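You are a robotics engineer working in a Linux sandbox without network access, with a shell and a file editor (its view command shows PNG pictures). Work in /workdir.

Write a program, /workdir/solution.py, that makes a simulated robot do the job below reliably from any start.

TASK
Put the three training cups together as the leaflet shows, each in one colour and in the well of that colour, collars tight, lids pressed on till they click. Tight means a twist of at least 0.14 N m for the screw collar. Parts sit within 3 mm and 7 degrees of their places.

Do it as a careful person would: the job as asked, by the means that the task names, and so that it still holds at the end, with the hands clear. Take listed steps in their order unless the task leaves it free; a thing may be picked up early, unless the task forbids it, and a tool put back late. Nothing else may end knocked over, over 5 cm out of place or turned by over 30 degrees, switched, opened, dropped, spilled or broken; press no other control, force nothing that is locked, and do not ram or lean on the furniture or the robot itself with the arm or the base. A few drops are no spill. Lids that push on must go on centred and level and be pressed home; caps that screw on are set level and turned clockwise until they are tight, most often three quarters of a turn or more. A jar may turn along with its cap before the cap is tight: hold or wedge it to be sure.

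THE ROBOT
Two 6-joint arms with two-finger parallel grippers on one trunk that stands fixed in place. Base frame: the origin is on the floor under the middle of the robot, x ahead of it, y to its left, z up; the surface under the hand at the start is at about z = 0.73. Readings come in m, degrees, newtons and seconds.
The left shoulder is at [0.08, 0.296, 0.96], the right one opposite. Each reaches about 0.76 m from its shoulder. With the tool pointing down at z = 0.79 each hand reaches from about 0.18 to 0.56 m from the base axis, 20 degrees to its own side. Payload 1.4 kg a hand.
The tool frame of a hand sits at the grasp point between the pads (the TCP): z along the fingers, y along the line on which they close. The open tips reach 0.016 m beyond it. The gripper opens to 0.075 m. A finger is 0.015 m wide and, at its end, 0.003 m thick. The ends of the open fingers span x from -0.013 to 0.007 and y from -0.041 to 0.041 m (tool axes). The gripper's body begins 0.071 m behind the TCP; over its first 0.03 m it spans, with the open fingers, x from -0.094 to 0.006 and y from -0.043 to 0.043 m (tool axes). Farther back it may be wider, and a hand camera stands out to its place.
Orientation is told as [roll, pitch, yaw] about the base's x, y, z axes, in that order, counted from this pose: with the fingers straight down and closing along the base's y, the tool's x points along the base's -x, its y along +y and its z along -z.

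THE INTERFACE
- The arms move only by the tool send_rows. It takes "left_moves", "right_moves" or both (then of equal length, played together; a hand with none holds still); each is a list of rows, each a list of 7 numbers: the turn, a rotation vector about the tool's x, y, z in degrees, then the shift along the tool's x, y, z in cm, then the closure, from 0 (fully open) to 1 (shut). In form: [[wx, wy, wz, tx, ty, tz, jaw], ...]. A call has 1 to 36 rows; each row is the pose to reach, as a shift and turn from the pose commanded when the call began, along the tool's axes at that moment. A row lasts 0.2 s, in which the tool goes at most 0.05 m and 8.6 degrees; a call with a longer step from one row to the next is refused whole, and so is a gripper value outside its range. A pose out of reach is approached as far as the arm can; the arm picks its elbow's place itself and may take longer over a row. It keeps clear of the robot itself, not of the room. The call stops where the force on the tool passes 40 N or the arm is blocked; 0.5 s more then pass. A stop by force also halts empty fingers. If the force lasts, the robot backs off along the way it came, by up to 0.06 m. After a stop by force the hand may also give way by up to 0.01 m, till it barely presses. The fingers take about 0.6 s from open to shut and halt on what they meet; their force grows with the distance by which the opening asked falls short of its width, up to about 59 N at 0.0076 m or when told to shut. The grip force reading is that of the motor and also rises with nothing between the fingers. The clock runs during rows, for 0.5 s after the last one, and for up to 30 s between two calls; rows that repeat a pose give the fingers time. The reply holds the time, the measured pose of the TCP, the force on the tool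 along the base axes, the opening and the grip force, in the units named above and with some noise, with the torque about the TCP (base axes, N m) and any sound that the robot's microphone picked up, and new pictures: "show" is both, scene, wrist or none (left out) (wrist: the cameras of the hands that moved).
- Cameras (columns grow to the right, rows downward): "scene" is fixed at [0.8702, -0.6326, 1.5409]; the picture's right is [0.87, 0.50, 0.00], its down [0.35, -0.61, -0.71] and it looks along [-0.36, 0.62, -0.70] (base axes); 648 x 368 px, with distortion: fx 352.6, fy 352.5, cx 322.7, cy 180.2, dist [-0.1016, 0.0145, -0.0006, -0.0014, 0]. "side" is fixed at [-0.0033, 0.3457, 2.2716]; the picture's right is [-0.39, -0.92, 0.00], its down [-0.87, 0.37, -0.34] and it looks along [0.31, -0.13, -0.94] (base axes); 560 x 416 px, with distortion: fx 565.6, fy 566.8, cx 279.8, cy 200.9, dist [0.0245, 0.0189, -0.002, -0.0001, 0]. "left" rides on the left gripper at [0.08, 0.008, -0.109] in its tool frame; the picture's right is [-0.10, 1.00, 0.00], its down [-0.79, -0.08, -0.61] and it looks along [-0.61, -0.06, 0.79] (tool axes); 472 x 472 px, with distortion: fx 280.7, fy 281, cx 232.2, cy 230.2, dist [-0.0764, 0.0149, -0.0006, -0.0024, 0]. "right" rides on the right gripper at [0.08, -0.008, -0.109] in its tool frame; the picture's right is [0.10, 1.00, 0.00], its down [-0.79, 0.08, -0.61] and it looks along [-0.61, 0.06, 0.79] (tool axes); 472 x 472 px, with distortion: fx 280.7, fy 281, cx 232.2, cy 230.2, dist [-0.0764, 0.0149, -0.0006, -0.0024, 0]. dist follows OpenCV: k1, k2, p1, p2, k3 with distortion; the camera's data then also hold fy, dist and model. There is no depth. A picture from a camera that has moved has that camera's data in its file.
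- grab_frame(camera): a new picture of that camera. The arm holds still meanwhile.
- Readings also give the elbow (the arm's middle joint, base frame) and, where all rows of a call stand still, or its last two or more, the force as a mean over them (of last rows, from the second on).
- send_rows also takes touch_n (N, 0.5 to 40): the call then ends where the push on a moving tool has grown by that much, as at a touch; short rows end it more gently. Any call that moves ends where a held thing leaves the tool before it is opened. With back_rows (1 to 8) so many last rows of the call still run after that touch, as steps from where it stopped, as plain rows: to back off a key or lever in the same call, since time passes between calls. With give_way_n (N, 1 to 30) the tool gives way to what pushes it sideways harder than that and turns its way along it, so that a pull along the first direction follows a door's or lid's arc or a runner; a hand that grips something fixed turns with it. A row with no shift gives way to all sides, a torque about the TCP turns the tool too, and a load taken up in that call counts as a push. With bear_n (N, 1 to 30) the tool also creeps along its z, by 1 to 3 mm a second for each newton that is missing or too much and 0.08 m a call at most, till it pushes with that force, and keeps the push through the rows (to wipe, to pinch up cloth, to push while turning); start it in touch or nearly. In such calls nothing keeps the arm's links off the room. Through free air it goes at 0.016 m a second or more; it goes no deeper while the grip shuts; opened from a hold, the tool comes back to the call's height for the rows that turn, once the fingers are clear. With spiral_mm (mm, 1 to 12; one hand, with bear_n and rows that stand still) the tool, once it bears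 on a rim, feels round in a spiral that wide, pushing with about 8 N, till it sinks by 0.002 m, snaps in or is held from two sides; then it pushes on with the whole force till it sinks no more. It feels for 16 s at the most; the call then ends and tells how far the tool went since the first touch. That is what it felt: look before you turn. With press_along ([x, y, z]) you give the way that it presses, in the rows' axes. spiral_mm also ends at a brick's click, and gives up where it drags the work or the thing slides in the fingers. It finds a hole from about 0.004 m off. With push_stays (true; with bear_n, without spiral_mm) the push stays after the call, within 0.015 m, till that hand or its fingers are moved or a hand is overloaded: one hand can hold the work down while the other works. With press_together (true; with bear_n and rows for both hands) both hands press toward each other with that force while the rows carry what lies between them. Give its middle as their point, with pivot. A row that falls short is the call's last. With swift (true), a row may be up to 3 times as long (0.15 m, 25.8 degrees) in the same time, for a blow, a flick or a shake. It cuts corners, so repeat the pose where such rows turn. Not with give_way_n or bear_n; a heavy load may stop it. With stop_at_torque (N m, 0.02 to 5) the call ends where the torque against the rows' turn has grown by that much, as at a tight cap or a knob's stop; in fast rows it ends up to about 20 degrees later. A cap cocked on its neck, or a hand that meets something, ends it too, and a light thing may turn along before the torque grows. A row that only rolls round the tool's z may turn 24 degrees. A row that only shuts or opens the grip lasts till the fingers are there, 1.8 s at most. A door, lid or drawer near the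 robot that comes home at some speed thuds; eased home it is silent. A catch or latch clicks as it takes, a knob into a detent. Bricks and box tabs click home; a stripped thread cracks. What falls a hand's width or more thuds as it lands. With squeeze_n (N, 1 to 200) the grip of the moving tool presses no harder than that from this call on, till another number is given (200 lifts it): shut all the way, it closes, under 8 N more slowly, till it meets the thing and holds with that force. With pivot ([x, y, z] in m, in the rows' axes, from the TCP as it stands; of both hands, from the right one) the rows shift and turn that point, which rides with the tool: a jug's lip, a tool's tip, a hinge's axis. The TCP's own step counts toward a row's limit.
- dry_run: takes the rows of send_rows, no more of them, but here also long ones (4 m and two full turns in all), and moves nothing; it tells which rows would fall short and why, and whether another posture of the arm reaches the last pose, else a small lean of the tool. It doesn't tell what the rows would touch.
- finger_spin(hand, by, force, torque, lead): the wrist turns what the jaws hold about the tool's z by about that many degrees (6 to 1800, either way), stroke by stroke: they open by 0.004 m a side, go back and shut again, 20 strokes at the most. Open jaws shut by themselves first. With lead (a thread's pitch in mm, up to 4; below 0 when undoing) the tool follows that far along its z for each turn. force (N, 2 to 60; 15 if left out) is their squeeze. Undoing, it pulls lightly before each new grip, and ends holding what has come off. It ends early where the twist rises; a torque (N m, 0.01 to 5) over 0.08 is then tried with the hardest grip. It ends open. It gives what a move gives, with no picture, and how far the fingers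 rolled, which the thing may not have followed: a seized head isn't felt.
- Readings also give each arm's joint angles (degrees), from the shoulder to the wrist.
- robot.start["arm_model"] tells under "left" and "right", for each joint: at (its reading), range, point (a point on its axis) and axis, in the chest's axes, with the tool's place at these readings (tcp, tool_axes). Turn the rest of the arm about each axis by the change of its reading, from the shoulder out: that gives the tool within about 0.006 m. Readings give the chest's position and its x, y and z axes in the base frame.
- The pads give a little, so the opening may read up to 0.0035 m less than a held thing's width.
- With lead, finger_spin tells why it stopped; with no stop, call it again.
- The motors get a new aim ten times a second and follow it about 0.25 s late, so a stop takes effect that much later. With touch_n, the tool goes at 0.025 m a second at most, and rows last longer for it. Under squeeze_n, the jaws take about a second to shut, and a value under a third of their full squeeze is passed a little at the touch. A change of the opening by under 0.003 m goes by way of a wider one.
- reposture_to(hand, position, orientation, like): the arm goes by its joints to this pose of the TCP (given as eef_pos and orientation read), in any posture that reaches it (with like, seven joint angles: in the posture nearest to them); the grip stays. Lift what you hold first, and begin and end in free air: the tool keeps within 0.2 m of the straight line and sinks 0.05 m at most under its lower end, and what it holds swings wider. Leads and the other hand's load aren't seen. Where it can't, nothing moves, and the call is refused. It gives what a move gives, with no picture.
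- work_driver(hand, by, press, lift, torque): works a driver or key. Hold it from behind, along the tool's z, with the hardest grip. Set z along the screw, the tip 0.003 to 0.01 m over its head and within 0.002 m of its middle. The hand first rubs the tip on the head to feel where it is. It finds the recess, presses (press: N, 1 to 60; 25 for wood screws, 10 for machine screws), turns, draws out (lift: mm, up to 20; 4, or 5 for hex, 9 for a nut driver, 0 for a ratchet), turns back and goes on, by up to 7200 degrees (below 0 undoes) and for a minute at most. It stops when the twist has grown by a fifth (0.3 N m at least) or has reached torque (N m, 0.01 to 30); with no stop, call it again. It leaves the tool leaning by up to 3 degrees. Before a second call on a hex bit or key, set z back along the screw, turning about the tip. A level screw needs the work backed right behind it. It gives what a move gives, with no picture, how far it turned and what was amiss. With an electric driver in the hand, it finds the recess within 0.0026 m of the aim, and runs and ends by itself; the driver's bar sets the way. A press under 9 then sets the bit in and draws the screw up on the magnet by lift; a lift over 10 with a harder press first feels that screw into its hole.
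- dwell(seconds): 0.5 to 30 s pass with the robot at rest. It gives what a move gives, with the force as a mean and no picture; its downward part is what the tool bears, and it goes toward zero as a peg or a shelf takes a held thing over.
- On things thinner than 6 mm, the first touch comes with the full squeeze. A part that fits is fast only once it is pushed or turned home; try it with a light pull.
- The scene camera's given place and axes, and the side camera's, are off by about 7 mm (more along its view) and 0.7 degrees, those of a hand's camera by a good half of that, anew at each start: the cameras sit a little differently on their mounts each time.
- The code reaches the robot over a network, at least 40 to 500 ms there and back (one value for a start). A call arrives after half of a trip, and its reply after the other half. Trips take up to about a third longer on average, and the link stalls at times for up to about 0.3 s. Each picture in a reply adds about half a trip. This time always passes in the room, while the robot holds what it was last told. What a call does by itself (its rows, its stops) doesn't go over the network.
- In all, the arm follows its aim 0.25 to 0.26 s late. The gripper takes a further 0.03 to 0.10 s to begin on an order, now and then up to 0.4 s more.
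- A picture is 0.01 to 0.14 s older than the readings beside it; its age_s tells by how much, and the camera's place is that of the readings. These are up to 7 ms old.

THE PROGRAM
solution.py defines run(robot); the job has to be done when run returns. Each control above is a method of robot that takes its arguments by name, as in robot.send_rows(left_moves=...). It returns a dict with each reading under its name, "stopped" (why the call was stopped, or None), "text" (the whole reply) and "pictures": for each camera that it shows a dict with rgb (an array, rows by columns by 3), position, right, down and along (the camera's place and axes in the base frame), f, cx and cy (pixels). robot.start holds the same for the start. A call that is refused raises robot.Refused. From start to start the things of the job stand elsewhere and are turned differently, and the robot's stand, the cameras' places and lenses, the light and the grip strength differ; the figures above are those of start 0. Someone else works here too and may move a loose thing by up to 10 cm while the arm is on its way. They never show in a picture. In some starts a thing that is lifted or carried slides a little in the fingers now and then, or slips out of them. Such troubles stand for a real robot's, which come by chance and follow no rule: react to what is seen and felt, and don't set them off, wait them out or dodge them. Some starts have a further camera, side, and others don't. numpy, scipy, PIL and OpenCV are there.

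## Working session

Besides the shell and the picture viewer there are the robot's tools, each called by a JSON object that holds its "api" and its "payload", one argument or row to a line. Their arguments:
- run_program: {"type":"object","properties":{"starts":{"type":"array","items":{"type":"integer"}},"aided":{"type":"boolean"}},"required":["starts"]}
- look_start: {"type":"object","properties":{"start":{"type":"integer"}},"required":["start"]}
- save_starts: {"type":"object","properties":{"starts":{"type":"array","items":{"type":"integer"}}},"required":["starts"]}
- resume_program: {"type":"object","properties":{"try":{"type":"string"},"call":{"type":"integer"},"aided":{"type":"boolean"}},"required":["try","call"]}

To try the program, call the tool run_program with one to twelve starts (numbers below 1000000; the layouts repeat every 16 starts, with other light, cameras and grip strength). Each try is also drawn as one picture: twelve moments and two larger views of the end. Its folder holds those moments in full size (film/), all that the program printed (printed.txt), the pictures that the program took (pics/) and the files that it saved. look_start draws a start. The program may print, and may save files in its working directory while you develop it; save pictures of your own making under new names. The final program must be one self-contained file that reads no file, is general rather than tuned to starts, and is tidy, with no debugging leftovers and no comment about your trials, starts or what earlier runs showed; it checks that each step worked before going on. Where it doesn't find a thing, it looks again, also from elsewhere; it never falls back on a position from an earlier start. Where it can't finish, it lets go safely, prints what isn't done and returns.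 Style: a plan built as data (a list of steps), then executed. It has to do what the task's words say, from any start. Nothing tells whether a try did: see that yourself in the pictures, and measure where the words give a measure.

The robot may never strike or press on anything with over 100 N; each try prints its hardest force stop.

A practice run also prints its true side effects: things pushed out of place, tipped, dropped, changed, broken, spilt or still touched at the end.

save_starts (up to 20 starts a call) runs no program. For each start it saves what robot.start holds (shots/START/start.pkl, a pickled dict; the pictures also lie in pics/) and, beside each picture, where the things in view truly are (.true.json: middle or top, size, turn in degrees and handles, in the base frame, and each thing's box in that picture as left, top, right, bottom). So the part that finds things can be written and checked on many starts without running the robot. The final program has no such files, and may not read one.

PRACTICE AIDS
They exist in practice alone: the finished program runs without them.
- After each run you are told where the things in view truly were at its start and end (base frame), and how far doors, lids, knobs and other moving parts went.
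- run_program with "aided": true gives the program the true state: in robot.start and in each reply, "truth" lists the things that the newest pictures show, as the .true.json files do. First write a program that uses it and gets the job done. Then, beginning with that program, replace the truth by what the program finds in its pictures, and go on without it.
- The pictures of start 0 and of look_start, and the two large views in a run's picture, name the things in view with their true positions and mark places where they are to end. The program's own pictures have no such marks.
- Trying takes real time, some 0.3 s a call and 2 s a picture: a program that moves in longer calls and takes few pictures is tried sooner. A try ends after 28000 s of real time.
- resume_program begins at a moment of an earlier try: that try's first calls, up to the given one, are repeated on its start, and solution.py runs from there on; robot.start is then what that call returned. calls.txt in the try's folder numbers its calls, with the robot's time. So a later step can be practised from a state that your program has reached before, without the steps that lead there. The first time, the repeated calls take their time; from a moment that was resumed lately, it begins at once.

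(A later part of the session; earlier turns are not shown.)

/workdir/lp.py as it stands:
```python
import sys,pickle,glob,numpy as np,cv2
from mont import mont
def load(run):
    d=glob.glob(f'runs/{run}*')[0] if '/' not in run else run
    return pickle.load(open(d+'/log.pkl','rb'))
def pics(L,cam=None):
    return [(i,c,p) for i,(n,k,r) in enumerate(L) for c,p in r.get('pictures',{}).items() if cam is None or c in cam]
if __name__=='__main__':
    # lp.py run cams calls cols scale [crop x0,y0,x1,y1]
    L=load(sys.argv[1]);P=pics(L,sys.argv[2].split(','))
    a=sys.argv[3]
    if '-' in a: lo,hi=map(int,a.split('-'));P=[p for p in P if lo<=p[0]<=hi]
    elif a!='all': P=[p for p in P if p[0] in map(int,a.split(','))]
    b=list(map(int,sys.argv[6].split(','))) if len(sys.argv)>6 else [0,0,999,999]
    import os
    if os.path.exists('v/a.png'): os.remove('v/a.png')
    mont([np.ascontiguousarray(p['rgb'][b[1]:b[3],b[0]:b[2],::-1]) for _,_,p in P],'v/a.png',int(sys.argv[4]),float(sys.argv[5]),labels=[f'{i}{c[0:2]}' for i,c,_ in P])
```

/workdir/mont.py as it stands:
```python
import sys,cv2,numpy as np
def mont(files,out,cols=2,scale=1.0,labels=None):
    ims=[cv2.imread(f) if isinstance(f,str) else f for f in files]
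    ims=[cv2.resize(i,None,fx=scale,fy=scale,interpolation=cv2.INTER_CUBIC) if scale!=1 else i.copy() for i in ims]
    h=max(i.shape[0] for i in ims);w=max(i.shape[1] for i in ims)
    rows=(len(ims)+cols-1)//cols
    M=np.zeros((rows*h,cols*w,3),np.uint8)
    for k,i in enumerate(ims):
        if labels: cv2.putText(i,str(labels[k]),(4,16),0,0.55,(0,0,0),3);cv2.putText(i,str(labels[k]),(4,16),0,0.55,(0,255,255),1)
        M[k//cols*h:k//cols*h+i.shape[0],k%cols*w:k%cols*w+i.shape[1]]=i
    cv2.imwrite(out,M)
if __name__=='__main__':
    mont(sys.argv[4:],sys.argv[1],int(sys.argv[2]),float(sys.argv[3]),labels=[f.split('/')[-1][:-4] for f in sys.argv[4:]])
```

{"api": "run_program", "payload": {
  "starts": [0,3,10,13],
  "aided": true
}}

```text
start 0: the program ran to its end; ended at 165 s after 55 calls; force stops 0; side effects: none; picture: runs/004_start0/film.png
truly, at the start (base frame, m): training cup middle [0.405, 0.454, 0.79], turned -77.0 degrees; handle ring middle [0.656, -0.068, 0.764], turned -144.0 degrees; drinking spout middle [0.367, -0.252, 0.749], turned 122.0 degrees; training cup middle [0.343, 0.296, 0.779], turned 71.0 degrees; handle ring middle [0.578, 0.271, 0.77], turned -17.0 degrees; drinking spout middle [0.346, -0.11, 0.749], turned -109.0 degrees; training cup middle [0.532, 0.405, 0.79], turned 134.0 degrees; handle ring middle [0.342, 0.166, 0.759], turned -153.0 degrees; drinking spout middle [0.379, -0.382, 0.754], turned -5.0 degrees; screw collar middle [0.688, -0.251, 0.75], turned -44.0 degrees; cup lid middle [0.595, -0.383, 0.758], turned 44.0 degrees; screw collar middle [0.685, -0.344, 0.751], turned -126.0 degrees; cup lid middle [0.558, -0.097, 0.758], turned 89.0 degrees; screw collar middle [0.484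, -0.358, 0.753], turned 65.0 degrees; cup lid middle [0.515, -0.182, 0.758], turned -132.0 degrees; cup holder middle [0.455, 0.04, 0.754], turned -90.0 degrees
truly, at the end (base frame, m): training cup middle [0.405, 0.454, 0.79], turned -77.0 degrees; handle ring middle [0.656, -0.068, 0.764], turned -144.0 degrees; drinking spout middle [0.367, -0.252, 0.749], turned 122.0 degrees; training cup middle [0.343, 0.296, 0.779], turned 71.0 degrees; handle ring middle [0.578, 0.271, 0.77], turned -17.0 degrees; drinking spout middle [0.346, -0.11, 0.749], turned -109.0 degrees; training cup middle [0.532, 0.405, 0.79], turned 134.0 degrees; handle ring middle [0.342, 0.166, 0.759], turned -153.0 degrees; drinking spout middle [0.379, -0.382, 0.754], turned -5.0 degrees; screw collar middle [0.688, -0.251, 0.75], turned -44.0 degrees; cup lid middle [0.595, -0.383, 0.758], turned 44.0 degrees; screw collar middle [0.685, -0.344, 0.751], turned -126.0 degrees; cup lid middle [0.558, -0.097, 0.758], turned 89.0 degrees; screw collar middle [0.484, -0.358, 0.753], turned 65.0 degrees; cup lid middle [0.515, -0.182, 0.758], turned -132.0 degrees; checked tea towel middle [0.274, 0.63, 0.748]
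.341  0.911] None [ 1.1  2.5 -0.4] [-0.24  0.53 -0.07] [ 0.89  0.63 -0.48  0.29  0.63  0.79] [0.6, 0.3, 0.2]
right [ 0.341 -0.089  0.928] None [ 0.5 -0.   0.1] [ 0.6  -0.23 -0.59] [-0.2  -0.36  0.42 -0.58 -0.19  0.45] [-0.9, -1.8, -0.3]
right [ 0.376 -0.188  0.887] None [0.8 2.8 5.1] [ 0.6  -0.51  0.7 ] [ 0.21 -0.67 -0.36  0.19 -0.4  -0.47] [-0.4, -0.8, -0.4]
right [ 0.333 -0.025  0.928] None [ 0.6 -2.3  2.6] [ 0.1  -0.73 -0.5 ] [-0.13 -0.92  0.74 -0.37  0.47  0.32] [-1.1, -1.0, -1.0]
right [ 0.477 -0.378  0.881] None [0.6 0.1 2. ] [-0.56 -0.26 -0.19] [ 0.22 -0.45  0.2  -0.29  0.54  0.33] [-2.3, 0.3, 0.1]
right [0.362 0.038 0.893] None [-1.2  1.1  2.4] [ 0.77 -0.09  0.3 ] [ 0.05 -0.94  1.08 -0.84 -0.44 -0.24] [-1.9, -2.5, -1.2]
right [ 0.416 -0.229  0.882] None [ 0.1 -0.7 -1.9] [-0.26 -0.   -0.16] [ 0.    0.15  0.23 -0.36  0.28  0.12] [-0.2, 0.0, -0.7]
right [ 0.35  -0.032  0.881] None [-1.9 -4.1  0.2] [-0.19  0.11  0.31] [-0.24 -0.76  0.94 -0.05 -0.17 -0.53] [0.4, -1.1, 0.2]
right [ 0.4   -0.108  0.897] None [-2.9  2.  -7. ] [-0.28  0.77  0.72] [ 0.37  0.76  0.48 -0.54 -0.3  -0.28] [0.0, 1.6, -0.3]
right [ 0.328 -0.021  0.884] None [ 1.5 -1.6  2.1] [ 0.11 -0.44 -0.52] [-0.2  -0.45  0.19 -0.07  0.35  0.22] [-0.8, -1.7, 0.6]
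right [ 0.395 -0.18   0.926] None [-1.4  1.1 -5.8] [-0.27  0.64  0.5 ] [ 0.23  0.64  0.46 -0.49 -0.06 -0.27] [0.2, 0.1, -0.5]
right [ 0.409 -0.     0.909] None [ 1.6 -2.9  3.3] [ 0.52 -0.53 -0.7 ] [-0.43 -1.25  1.46 -0.94  0.    0.28] [-1.8, -2.3, -1.3]
right [ 0.349 -0.22   0.909] None [0.5 0.5 0.6] [-0.43  0.7   0.48] [ 0.16  0.77 -1.04  1.05  0.06 -0.39] [1.6, 1.0, 0.5]
right [ 0.414 -0.08   0.88 ] None [ 0.9 -1.7  3. ] [ 0.03 -0.9   0.19] [-0.11 -0.95  0.74 -0.55  0.34 -0.3 ] [-3.7, -1.9, 0.6]
right [ 0.415 -0.281  0.921] None [-1.7  2.7 -2.3] [ 0.15  0.79 -0.15] [ 0.3   0.56 -0.24  0.48 -0.28  0.46] [3.3, 1.2, 0.6]
right [ 0.444 -0.147  0.911] None [ 0.1 -2.8 -4.1] [-0.29  0.53 -0.53] [-0.31  0.52  0.12 -0.05  0.14  0.18] [3.0, 0.7, 0.3]
right [ 0.376 -0.215  0.907] None [ 2.9  3.1 -2.8] [ 0.27 -0.14  0.79] [ 0.29  0.72 -0.29 -0.64 -0.29 -0.45] [2.0, 0.5, 0.3]
right [0.322 0.044 0.895] None [-0.4 -1.2  1.3] [0.1  0.11 0.38] [-0.15 -0.4   0.28 -0.   -0.34 -0.45] [-0.4, -0.2, -0.6]
right [ 0.375 -0.24   0.882] None [-1.7  1.6  0.3] [-0.18 -0.24 -0.  ] [ 0.45 -0.47  0.52 -0.23  0.31  0.4 ] [-0.8, -0.2, -0.1]
right [ 0.355 -0.019  0.914] None [-2.2 -0.3  0.9] [ 0.35 -0.06 -0.49] [ 0.09 -0.69  0.83 -0.37 -0.07  0.61] [-1.1, -2.1, -1.0]

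start 3: the program ran to its end; ended at 177 s after 55 calls; force stops 0; side effects: none; picture: runs/004_start3/film.png
truly, at the start (base frame, m): training cup middle [0.319, 0.412, 0.756], turned -86.0 degrees; handle ring middle [0.6, -0.1, 0.771], turned -90.0 degrees; drinking spout middle [0.371, -0.313, 0.749], turned 56.0 degrees; training cup middle [0.336, 0.209, 0.756], turned 97.0 degrees; handle ring middle [0.612, 0.164, 0.77], turned -105.0 degrees; drinking spout middle [0.375, -0.105, 0.751], turned -171.0 degrees; training cup middle [0.58, 0.329, 0.79], turned 133.0 degrees; handle ring middle [0.6, -0.01, 0.771], turned -90.0 degrees; drinking spout middle [0.344, -0.227, 0.749], turned -63.0 degrees; screw collar middle [0.52, -0.206, 0.753], turned 57.0 degrees; cup lid middle [0.637, -0.4, 0.758], turned -147.0 degrees; screw collar middle [0.551, -0.382, 0.753], turned 91.0 degrees; cup lid middle [0.523, -0.476, 0.747], turned 43.0 degrees; screw collar middle [0.695, -0.195, 0.749], turned -173.0 degrees; cup lid middle [0.631, -0.305, 0.758], turned -142.0 degrees; cup holder middle [0.455, -0.01, 0.754], turned -90.0 degrees
truly, at the end (base frame, m): training cup middle [0.319, 0.412, 0.756], turned -86.0 degrees; handle ring middle [0.6, -0.1, 0.771], turned -90.0 degrees; drinking spout middle [0.371, -0.313, 0.749], turned 56.0 degrees; training cup middle [0.336, 0.209, 0.756], turned 97.0 degrees; handle ring middle [0.612, 0.164, 0.77], turned -105.0 degrees; drinking spout middle [0.375, -0.105, 0.751], turned -171.0 degrees; training cup middle [0.58, 0.329, 0.79], turned 133.0 degrees; handle ring middle [0.6, -0.01, 0.771], turned -90.0 degrees; drinking spout middle [0.344, -0.227, 0.749], turned -63.0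 degrees; screw collar middle [0.52, -0.206, 0.753], turned 57.0 degrees; cup lid middle [0.637, -0.4, 0.758], turned -147.0 degrees; screw collar middle [0.551, -0.382, 0.753], turned 91.0 degrees; cup lid middle [0.523, -0.476, 0.747], turned 43.0 degrees; screw collar middle [0.695, -0.195, 0.749], turned -173.0 degrees; cup lid middle [0.631, -0.305, 0.758], turned -142.0 degrees; checked tea towel middle [0.274, 0.58, 0.748]
29  0.882] None [-0.2  0.6 -1.3] [-0.26 -0.   -0.36] [ 0.21  0.08  0.2  -0.33  0.35  0.52] [0.5, 0.2, -0.5]
right [ 0.346 -0.074  0.881] None [-2.4 -0.5 -0.5] [-0.13  0.74  0.5 ] [-0.03  0.04 -0.11  0.65 -0.58 -0.34] [-0.6, 0.1, 0.3]
right [ 0.4   -0.108  0.897] None [-1.8  1.9  1.2] [0.22 0.04 0.74] [ 0.24 -0.36  0.19 -0.06 -0.38 -0.42] [-0.3, 0.7, -0.6]
right [ 0.326 -0.062  0.884] None [ 1.7 -1.4 -2.6] [-0.42  0.24 -0.61] [-0.26  0.69 -0.3   0.15  0.24  0.28] [1.0, 0.9, 0.1]
right [ 0.395 -0.18   0.926] None [-2.4  1.7 -1.4] [-0.03  0.23  0.68] [ 0.34 -0.14  0.44 -0.16 -0.15 -0.32] [0.2, -0.2, 0.2]
right [ 0.405 -0.046  0.909] None [ 0.4 -1.3  2.5] [ 0.2  -0.42 -0.51] [-0.16 -0.66  0.51 -0.29  0.14  0.34] [-2.7, -1.8, -1.1]
right [ 0.349 -0.22   0.909] None [ 0.1  0.6 -0.6] [-0.6   0.4   0.49] [ 0.36  0.57 -0.5   0.47  0.36 -0.34] [0.6, 0.4, 0.3]
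right [ 0.411 -0.129  0.88 ] None [ 0.1 -2.5  2.5] [-0.24 -0.58  0.06] [-0.17 -0.75  0.49 -0.17  0.41 -0.22] [-2.5, -0.2, 0.1]
right [ 0.415 -0.281  0.921] None [ 0.   2.4 -2.4] [0.22 0.85 0.04] [ 0.2   0.94 -0.78  0.66 -0.37  0.16] [1.9, 0.5, 0.0]
right [ 0.435 -0.189  0.911] None [ 0.3 -2.1 -3.2] [-0.33  0.61 -0.45] [-0.23  0.67 -0.25  0.25  0.21  0.16] [-0.2, -0.2, -0.6]
right [ 0.376 -0.215  0.907] None [-0.9  2.3  0.6] [ 0.36 -0.11  0.6 ] [ 0.27 -0.28  0.21 -0.13 -0.37 -0.28] [-0.9, -0.7, -0.3]
right [0.319 0.003 0.895] None [-1.6 -0.8  1.7] [0.13 0.32 0.49] [-0.07 -0.43  0.13  0.3  -0.52 -0.4 ] [0.3, -1.3, 0.0]
right [ 0.375 -0.24   0.882] None [-0.1 -0.4  0.3] [-0.19 -0.34 -0.1 ] [ 0.07 -0.31  0.33 -0.32  0.28  0.11] [-1.2, -0.5, -1.0]
right [ 0.515 -0.244  0.913] None [-0.8  0.8  3.3] [-0.54 -0.35  0.04] [ 0.29 -0.71  0.43 -0.16  0.56  0.26] [-4.6, 0.2, -0.4]
right [ 0.344 -0.232  0.914] None [ 2.2  0.2 -0.6] [ 0.07 -0.04  0.3 ] [-0.1   0.42 -0.31 -0.21 -0.14 -0.38] [0.7, -1.0, 0.3]
right [ 0.37  -0.06   0.928] None [-0.2 -0.9  2.6] [ 0.6  -0.24 -0.32] [-0.21 -0.78  0.54 -0.31 -0.28  0.13] [-1.1, -1.4, -0.8]
right [ 0.328 -0.294  0.929] None [0.5 0.8 0.2] [-0.25  0.31  0.13] [ 0.38  0.39 -0.43  0.34  0.35  0.09] [1.5, 1.0, -0.1]
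right [ 0.376 -0.028  0.885] None [-0.8 -0.9  2.3] [ 0.64 -0.02 -0.5 ] [-0.2  -0.78  0.69 -0.29 -0.39  0.38] [-1.1, -2.0, -0.3]
right [ 0.338 -0.241  0.895] None [-0.8  1.2 -0.5] [-0.17  0.47  0.02] [ 0.34  0.38 -0.35  0.54  0.15  0.29] [1.2, 0.3, 0.7]
right [ 0.456 -0.161  0.882] None [-0.2 -2.   2.4] [-0.21 -0.31 -0.45] [-0.16 -0.63  0.47 -0.2   0.27  0.34] [-2.9, -1.1, -1.2]

start 10: the program ran to its end; ended at 157 s after 55 calls; force stops 0; side effects: none; picture: runs/004_start10/film.png
truly, at the start (base frame, m): training cup middle [0.681, 0.273, 0.79], turned 173.0 degrees; handle ring middle [0.656, -0.02, 0.756], turned 80.0 degrees; drinking spout middle [0.409, -0.004, 0.749], turned -19.0 degrees; training cup middle [0.387, 0.182, 0.779], turned -55.0 degrees; handle ring middle [0.61, 0.453, 0.77], turned 123.0 degrees; drinking spout middle [0.605, -0.103, 0.76], turned -162.0 degrees; training cup middle [0.403, 0.322, 0.779], turned 67.0 degrees; handle ring middle [0.592, 0.155, 0.756], turned -162.0 degrees; drinking spout middle [0.4, -0.098, 0.749], turned -77.0 degrees; screw collar middle [0.561, -0.216, 0.753], turned 126.0 degrees; cup lid middle [0.528, -0.316, 0.747], turned 68.0 degrees; screw collar middle [0.61, -0.311, 0.749], turned -148.0 degrees; cup lid middle [0.41, -0.211, 0.747], turned -58.0 degrees; screw collar middle [0.507, -0.067, 0.753], turned 143.0 degrees; cup lid middle [0.668, -0.224, 0.758], turned -81.0 degrees; cup holder middle [0.505, 0.14, 0.754], turned -90.0 degrees
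truly, at the end (base frame, m): training cup middle [0.681, 0.273, 0.79], turned 173.0 degrees; handle ring middle [0.656, -0.02, 0.756], turned 80.0 degrees; drinking spout middle [0.409, -0.004, 0.749], turned -19.0 degrees; training cup middle [0.387, 0.182, 0.779], turned -55.0 degrees; handle ring middle [0.61, 0.453, 0.77], turned 123.0 degrees; drinking spout middle [0.605, -0.103, 0.76], turned -162.0 degrees; training cup middle [0.403, 0.322, 0.779], turned 67.0 degrees; handle ring middle [0.592, 0.155, 0.756], turned -162.0 degrees; drinking spout middle [0.4, -0.098, 0.749], turned -77.0 degrees; screw collar middle [0.561, -0.216, 0.753], turned 126.0 degrees; cup lid middle [0.528, -0.316, 0.747], turned 68.0 degrees; screw collar middle [0.61, -0.311, 0.749], turned -148.0 degrees; cup lid middle [0.41, -0.211, 0.747], turned -58.0 degrees; screw collar middle [0.507, -0.067, 0.753], turned 143.0 degrees; cup lid middle [0.668, -0.224, 0.758], turned -81.0 degrees; cup holder middle [0.505, 0.14, 0.754], turned -90.0 degrees
 -0.1, 0.2]
right [ 0.376 -0.188  0.887] None [-0.4  2.  -2.9] [0.15 0.59 0.5 ] [ 0.16  0.66 -0.19 -0.08 -0.39 -0.33] [0.6, 0.6, 0.2]
right [0.334 0.06  0.928] None [ 0.6 -1.4  3. ] [ 0.6  -0.63 -0.51] [-0.13 -1.4   1.74 -1.15  0.17  0.36] [-1.0, -2.0, 0.0]
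right [ 0.477 -0.378  0.881] None [-1.  -1.5  1.6] [-0.47  0.09 -0.31] [-0.05 -0.35  0.11  0.11  0.52  0.18] [-2.9, 0.9, -1.0]
right [ 0.444 -0.015  0.882] None [0.3 3.  3.2] [ 0.72 -0.39 -0.25] [ 0.13 -0.44  0.1  -0.49 -0.28  0.45] [-1.6, -1.7, -0.2]
right [ 0.336 -0.229  0.881] None [0.2 2.8 0.7] [0.01 0.81 0.84] [ 0.31  0.7  -1.02  1.01 -0.45 -0.39] [1.3, 1.3, 0.1]
right [0.391 0.052 0.897] None [-0.4 -0.5  2.4] [ 0.44 -0.03  0.41] [-0.14 -0.64  0.55 -0.41 -0.46 -0.43] [-1.1, -1.9, -0.5]
right [ 0.324 -0.206  0.884] None [ 1.4 -1.2  0.6] [-0.3   0.29 -0.35] [-0.24  0.5  -0.67  0.57  0.19  0.06] [1.5, 0.7, -0.6]
right [ 0.378 -0.008  0.909] None [-0.7 -2.2  2.1] [ 0.23 -0.54 -0.69] [-0.02 -0.97  1.02 -0.59  0.48  0.5 ] [-2.0, -1.6, 0.1]
right [ 0.407 -0.187  0.88 ] None [-0.2 -2.2  1.2] [-0.51 -0.51  0.66] [ 0.   -0.43  0.18 -0.    0.62 -0.65] [-1.1, -0.2, -0.3]
right [ 0.461 -0.059  0.911] None [-0.9 -0.6 -4.1] [-0.21  0.92 -0.49] [-0.09  0.71 -0.38  0.51 -0.13  0.49] [1.8, 0.8, 0.8]
right [ 0.376 -0.215  0.907] None [ 1.2  1.6 -2.3] [0.03 0.01 0.76] [ 0.22  0.44 -0.05 -0.41 -0.11 -0.52] [1.5, 1.1, 0.8]
right [0.362 0.07  0.914] None [-0.5  1.   3.3] [ 0.85  0.02 -0.08] [-0.07 -0.72  0.54 -0.46 -0.52  0.13] [-1.7, -2.3, 0.2]
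right [ 0.369 -0.209  0.928] None [ 1.4  3.3 -2.3] [0.12 0.39 0.03] [ 0.3   0.94 -0.72  0.16 -0.24  0.29] [1.9, 0.8, 0.3]
right [0.381 0.068 0.929] None [ 0.4 -4.3  3.3] [-0.37 -0.2  -0.05] [-0.26 -0.65  0.19  0.61  0.25 -0.38] [-0.9, -1.9, -0.1]
right [ 0.378 -0.221  0.885] None [ 0.5  2.5 -2. ] [0.21 0.31 0.47] [ 0.24  0.56 -0.26 -0.1  -0.33 -0.18] [1.7, 0.2, -0.4]
right [0.357 0.085 0.895] None [ 0.2 -2.5  3.4] [ 0.34  0.15 -0.14] [-0.31 -0.77  0.46  0.12 -0.36 -0.01] [-1.2, -1.3, -0.2]
right [ 0.485 -0.264  0.928] None [-0.5 -1.6  3.7] [-0.59 -0.76 -0.24] [-0.02 -1.19  1.   -0.64  0.57  0.2 ] [-2.7, 0.5, -1.3]
right [0.44  0.043 0.891] None [-2.1  0.5  5.3] [ 0.32  0.21 -0.12] [ 0.08 -0.6  -0.14  0.64 -0.24  0.36] [-3.4, -3.6, -0.2]
right [ 0.376 -0.246  0.898] None [-0.4  1.9 -3.1] [0.27 0.4  0.67] [ 0.18  0.41  0.2  -0.43 -0.4  -0.48] [1.9, 0.3, 0.7]
right [0.335 0.046 0.924] None [-1.6 -0.8  3.9] [ 0.38 -0.33 -0.33] [ 0.09 -1.1   0.98 -0.33  0.07  0.42] [-1.1, -3.1, -1.2]

start 13: the program ran to its end; ended at 150 s after 55 calls; force stops 0; side effects: none; picture: runs/004_start13/film.png
truly, at the start (base frame, m): training cup middle [0.475, 0.284, 0.79], turned 135.0 degrees; handle ring middle [0.599, -0.143, 0.77], turned -14.0 degrees; drinking spout middle [0.56, -0.329, 0.76], turned -151.0 degrees; training cup middle [0.351, 0.389, 0.779], turned -2.0 degrees; handle ring middle [0.604, 0.288, 0.77], turned -100.0 degrees; drinking spout middle [0.445, -0.207, 0.76], turned 176.0 degrees; training cup middle [0.498, 0.436, 0.79], turned -29.0 degrees; handle ring middle [0.574, 0.068, 0.756], turned -71.0 degrees; drinking spout middle [0.34, -0.158, 0.749], turned -8.0 degrees; screw collar middle [0.515, -0.253, 0.753], turned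 180.0 degrees; cup lid middle [0.608, -0.411, 0.753], turned 32.0 degrees; screw collar middle [0.362, -0.335, 0.742], turned 82.0 degrees; cup lid middle [0.698, -0.132, 0.753], turned -107.0 degrees; screw collar middle [0.681, -0.308, 0.752], turned -82.0 degrees; cup lid middle [0.492, -0.347, 0.758], turned -174.0 degrees; cup holder middle [0.455, 0.04, 0.754], turned -90.0 degrees
truly, at the end (base frame, m): training cup middle [0.475, 0.284, 0.79], turned 135.0 degrees; handle ring middle [0.599, -0.143, 0.77], turned -14.0 degrees; drinking spout middle [0.56, -0.329, 0.76], turned -151.0 degrees; training cup middle [0.303, 0.455, 0.779], turned -3.0 degrees; handle ring middle [0.604, 0.288, 0.77], turned -100.0 degrees; drinking spout middle [0.445, -0.207, 0.76], turned 176.0 degrees; training cup middle [0.498, 0.436, 0.79], turned -29.0 degrees; handle ring middle [0.574, 0.068, 0.756], turned -71.0 degrees; drinking spout middle [0.34, -0.158, 0.749], turned -8.0 degrees; screw collar middle [0.515, -0.253, 0.753], turned 180.0 degrees; cup lid middle [0.608, -0.411, 0.753], turned 32.0 degrees; screw collar middle [0.362, -0.335, 0.742], turned 82.0 degrees; cup lid middle [0.698, -0.132, 0.753], turned -107.0 degrees; screw collar middle [0.681, -0.308, 0.752], turned -82.0 degrees; cup lid middle [0.492, -0.347, 0.758], turned -174.0 degrees; checked tea towel middle [0.274, 0.631, 0.748]
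1] None [-1.3  1.7 -1.3] [-0.06  0.33 -0.4 ] [ 0.46 -0.    0.26  0.01  0.4   0.77] [-0.2, -0.8, -0.5]
right [ 0.341 -0.089  0.928] None [-1.4  0.2  0.3] [ 0.46  0.1  -0.25] [-0.02 -0.38  0.38 -0.19 -0.35  0.31] [-1.2, -1.4, -0.7]
right [ 0.376 -0.188  0.887] None [2.4 1.9 3.1] [ 0.41 -0.63  0.47] [ 0.08 -0.31 -0.34 -0.21 -0.17 -0.4 ] [-1.1, -0.3, 0.4]
right [ 0.333 -0.025  0.928] None [-1.4 -2.7  1.6] [-0.1  -0.64 -0.23] [ 0.07 -1.09  1.22 -0.49  0.55  0.25] [-1.7, -1.6, -0.9]
right [ 0.477 -0.378  0.881] None [ 0.2 -1.3  4.4] [-0.56 -0.26 -0.29] [ 0.02 -0.58 -0.16  0.24  0.52  0.23] [-2.4, 0.9, -0.6]
right [0.362 0.038 0.893] None [-1.9  0.5  3.7] [0.4  0.14 0.31] [ 0.1  -0.6   0.22  0.13 -0.37 -0.21] [-1.1, -2.1, -0.3]
right [ 0.416 -0.229  0.882] None [ 2.7 -0.1 -3.6] [-0.19 -0.07 -0.16] [-0.    0.75 -0.2  -0.61  0.23  0.12] [1.0, -0.2, 0.1]
right [ 0.35  -0.032  0.881] None [-2.8 -2.8 -0.8] [-0.04  0.22  0.39] [-0.08 -0.65  1.02 -0.25 -0.3  -0.39] [-1.0, -1.1, -0.7]
right [ 0.4   -0.108  0.897] None [-2.6  0.7 -7.2] [-0.28  0.77  0.72] [ 0.16  0.67  0.66 -0.7  -0.37 -0.49] [-0.4, 0.2, -0.5]
right [ 0.328 -0.021  0.884] None [ 0.5 -1.6  1.2] [ 0.03 -0.47 -0.66] [-0.03 -0.46  0.41 -0.17  0.54  0.48] [-1.4, -1.4, -0.7]
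right [ 0.395 -0.18   0.926] None [-2.4  0.9 -4.5] [-0.33  0.71  0.36] [ 0.29  0.46  0.36 -0.05  0.03 -0.08] [0.3, -0.2, -0.8]
right [ 0.409 -0.     0.909] None [ 0.  -1.8  3.6] [ 0.17 -0.47 -0.13] [-0.1  -1.03  1.   -0.44  0.19  0.01] [-3.7, -3.5, -1.3]
right [ 0.349 -0.22   0.909] None [ 1.5 -1.6  1.1] [-0.51  0.3   0.33] [-0.2   0.52 -0.83  0.71  0.12 -0.67] [0.7, 0.9, -0.2]
right [ 0.414 -0.08   0.88 ] None [ 0.3 -3.9  3.1] [-0.18 -0.81  0.22] [-0.28 -1.13  1.05 -0.45  0.5  -0.5 ] [-2.0, -1.2, 0.0]
right [ 0.415 -0.281  0.921] None [ 0.3  1.9 -3.7] [ 0.4   0.47 -0.05] [ 0.07  0.66 -0.14 -0.11 -0.47  0.12] [1.8, 0.0, -0.6]
right [ 0.444 -0.147  0.911] None [-0.  -0.5 -4.2] [-0.42  0.5  -0.47] [ 0.07  0.7  -0.1  -0.02  0.39  0.42] [1.8, 0.2, 0.6]
right [ 0.376 -0.215  0.907] None [ 2.   2.  -1.8] [0.1  0.13 0.57] [ 0.19  0.69 -0.48 -0.12 -0.18 -0.36] [0.7, 0.4, -1.6]
right [0.322 0.044 0.895] None [-3.9  1.3  1.4] [0.36 0.43 0.26] [ 0.3  -0.39  0.2   0.19 -0.5   0.26] [-1.1, -1.7, -0.6]
right [ 0.375 -0.24   0.882] None [-1.5 -1.5 -0.9] [-0.24  0.06 -0.12] [-0.09 -0.19  0.45 -0.16  0.23 -0.01] [-0.9, -1.0, -1.1]
right [ 0.355 -0.019  0.914] None [-4.  -0.4  2.5] [ 0.73  0.07 -0.19] [ 0.11 -1.23  1.27 -0.46 -0.49  0.42] [-1.7, -1.3, -0.4]
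```

```bash
cd /workdir
python3 lp.py 004_start3 left,right 2,3,4,5,29,30,31,32 4 1
```

```text
(no output)
```

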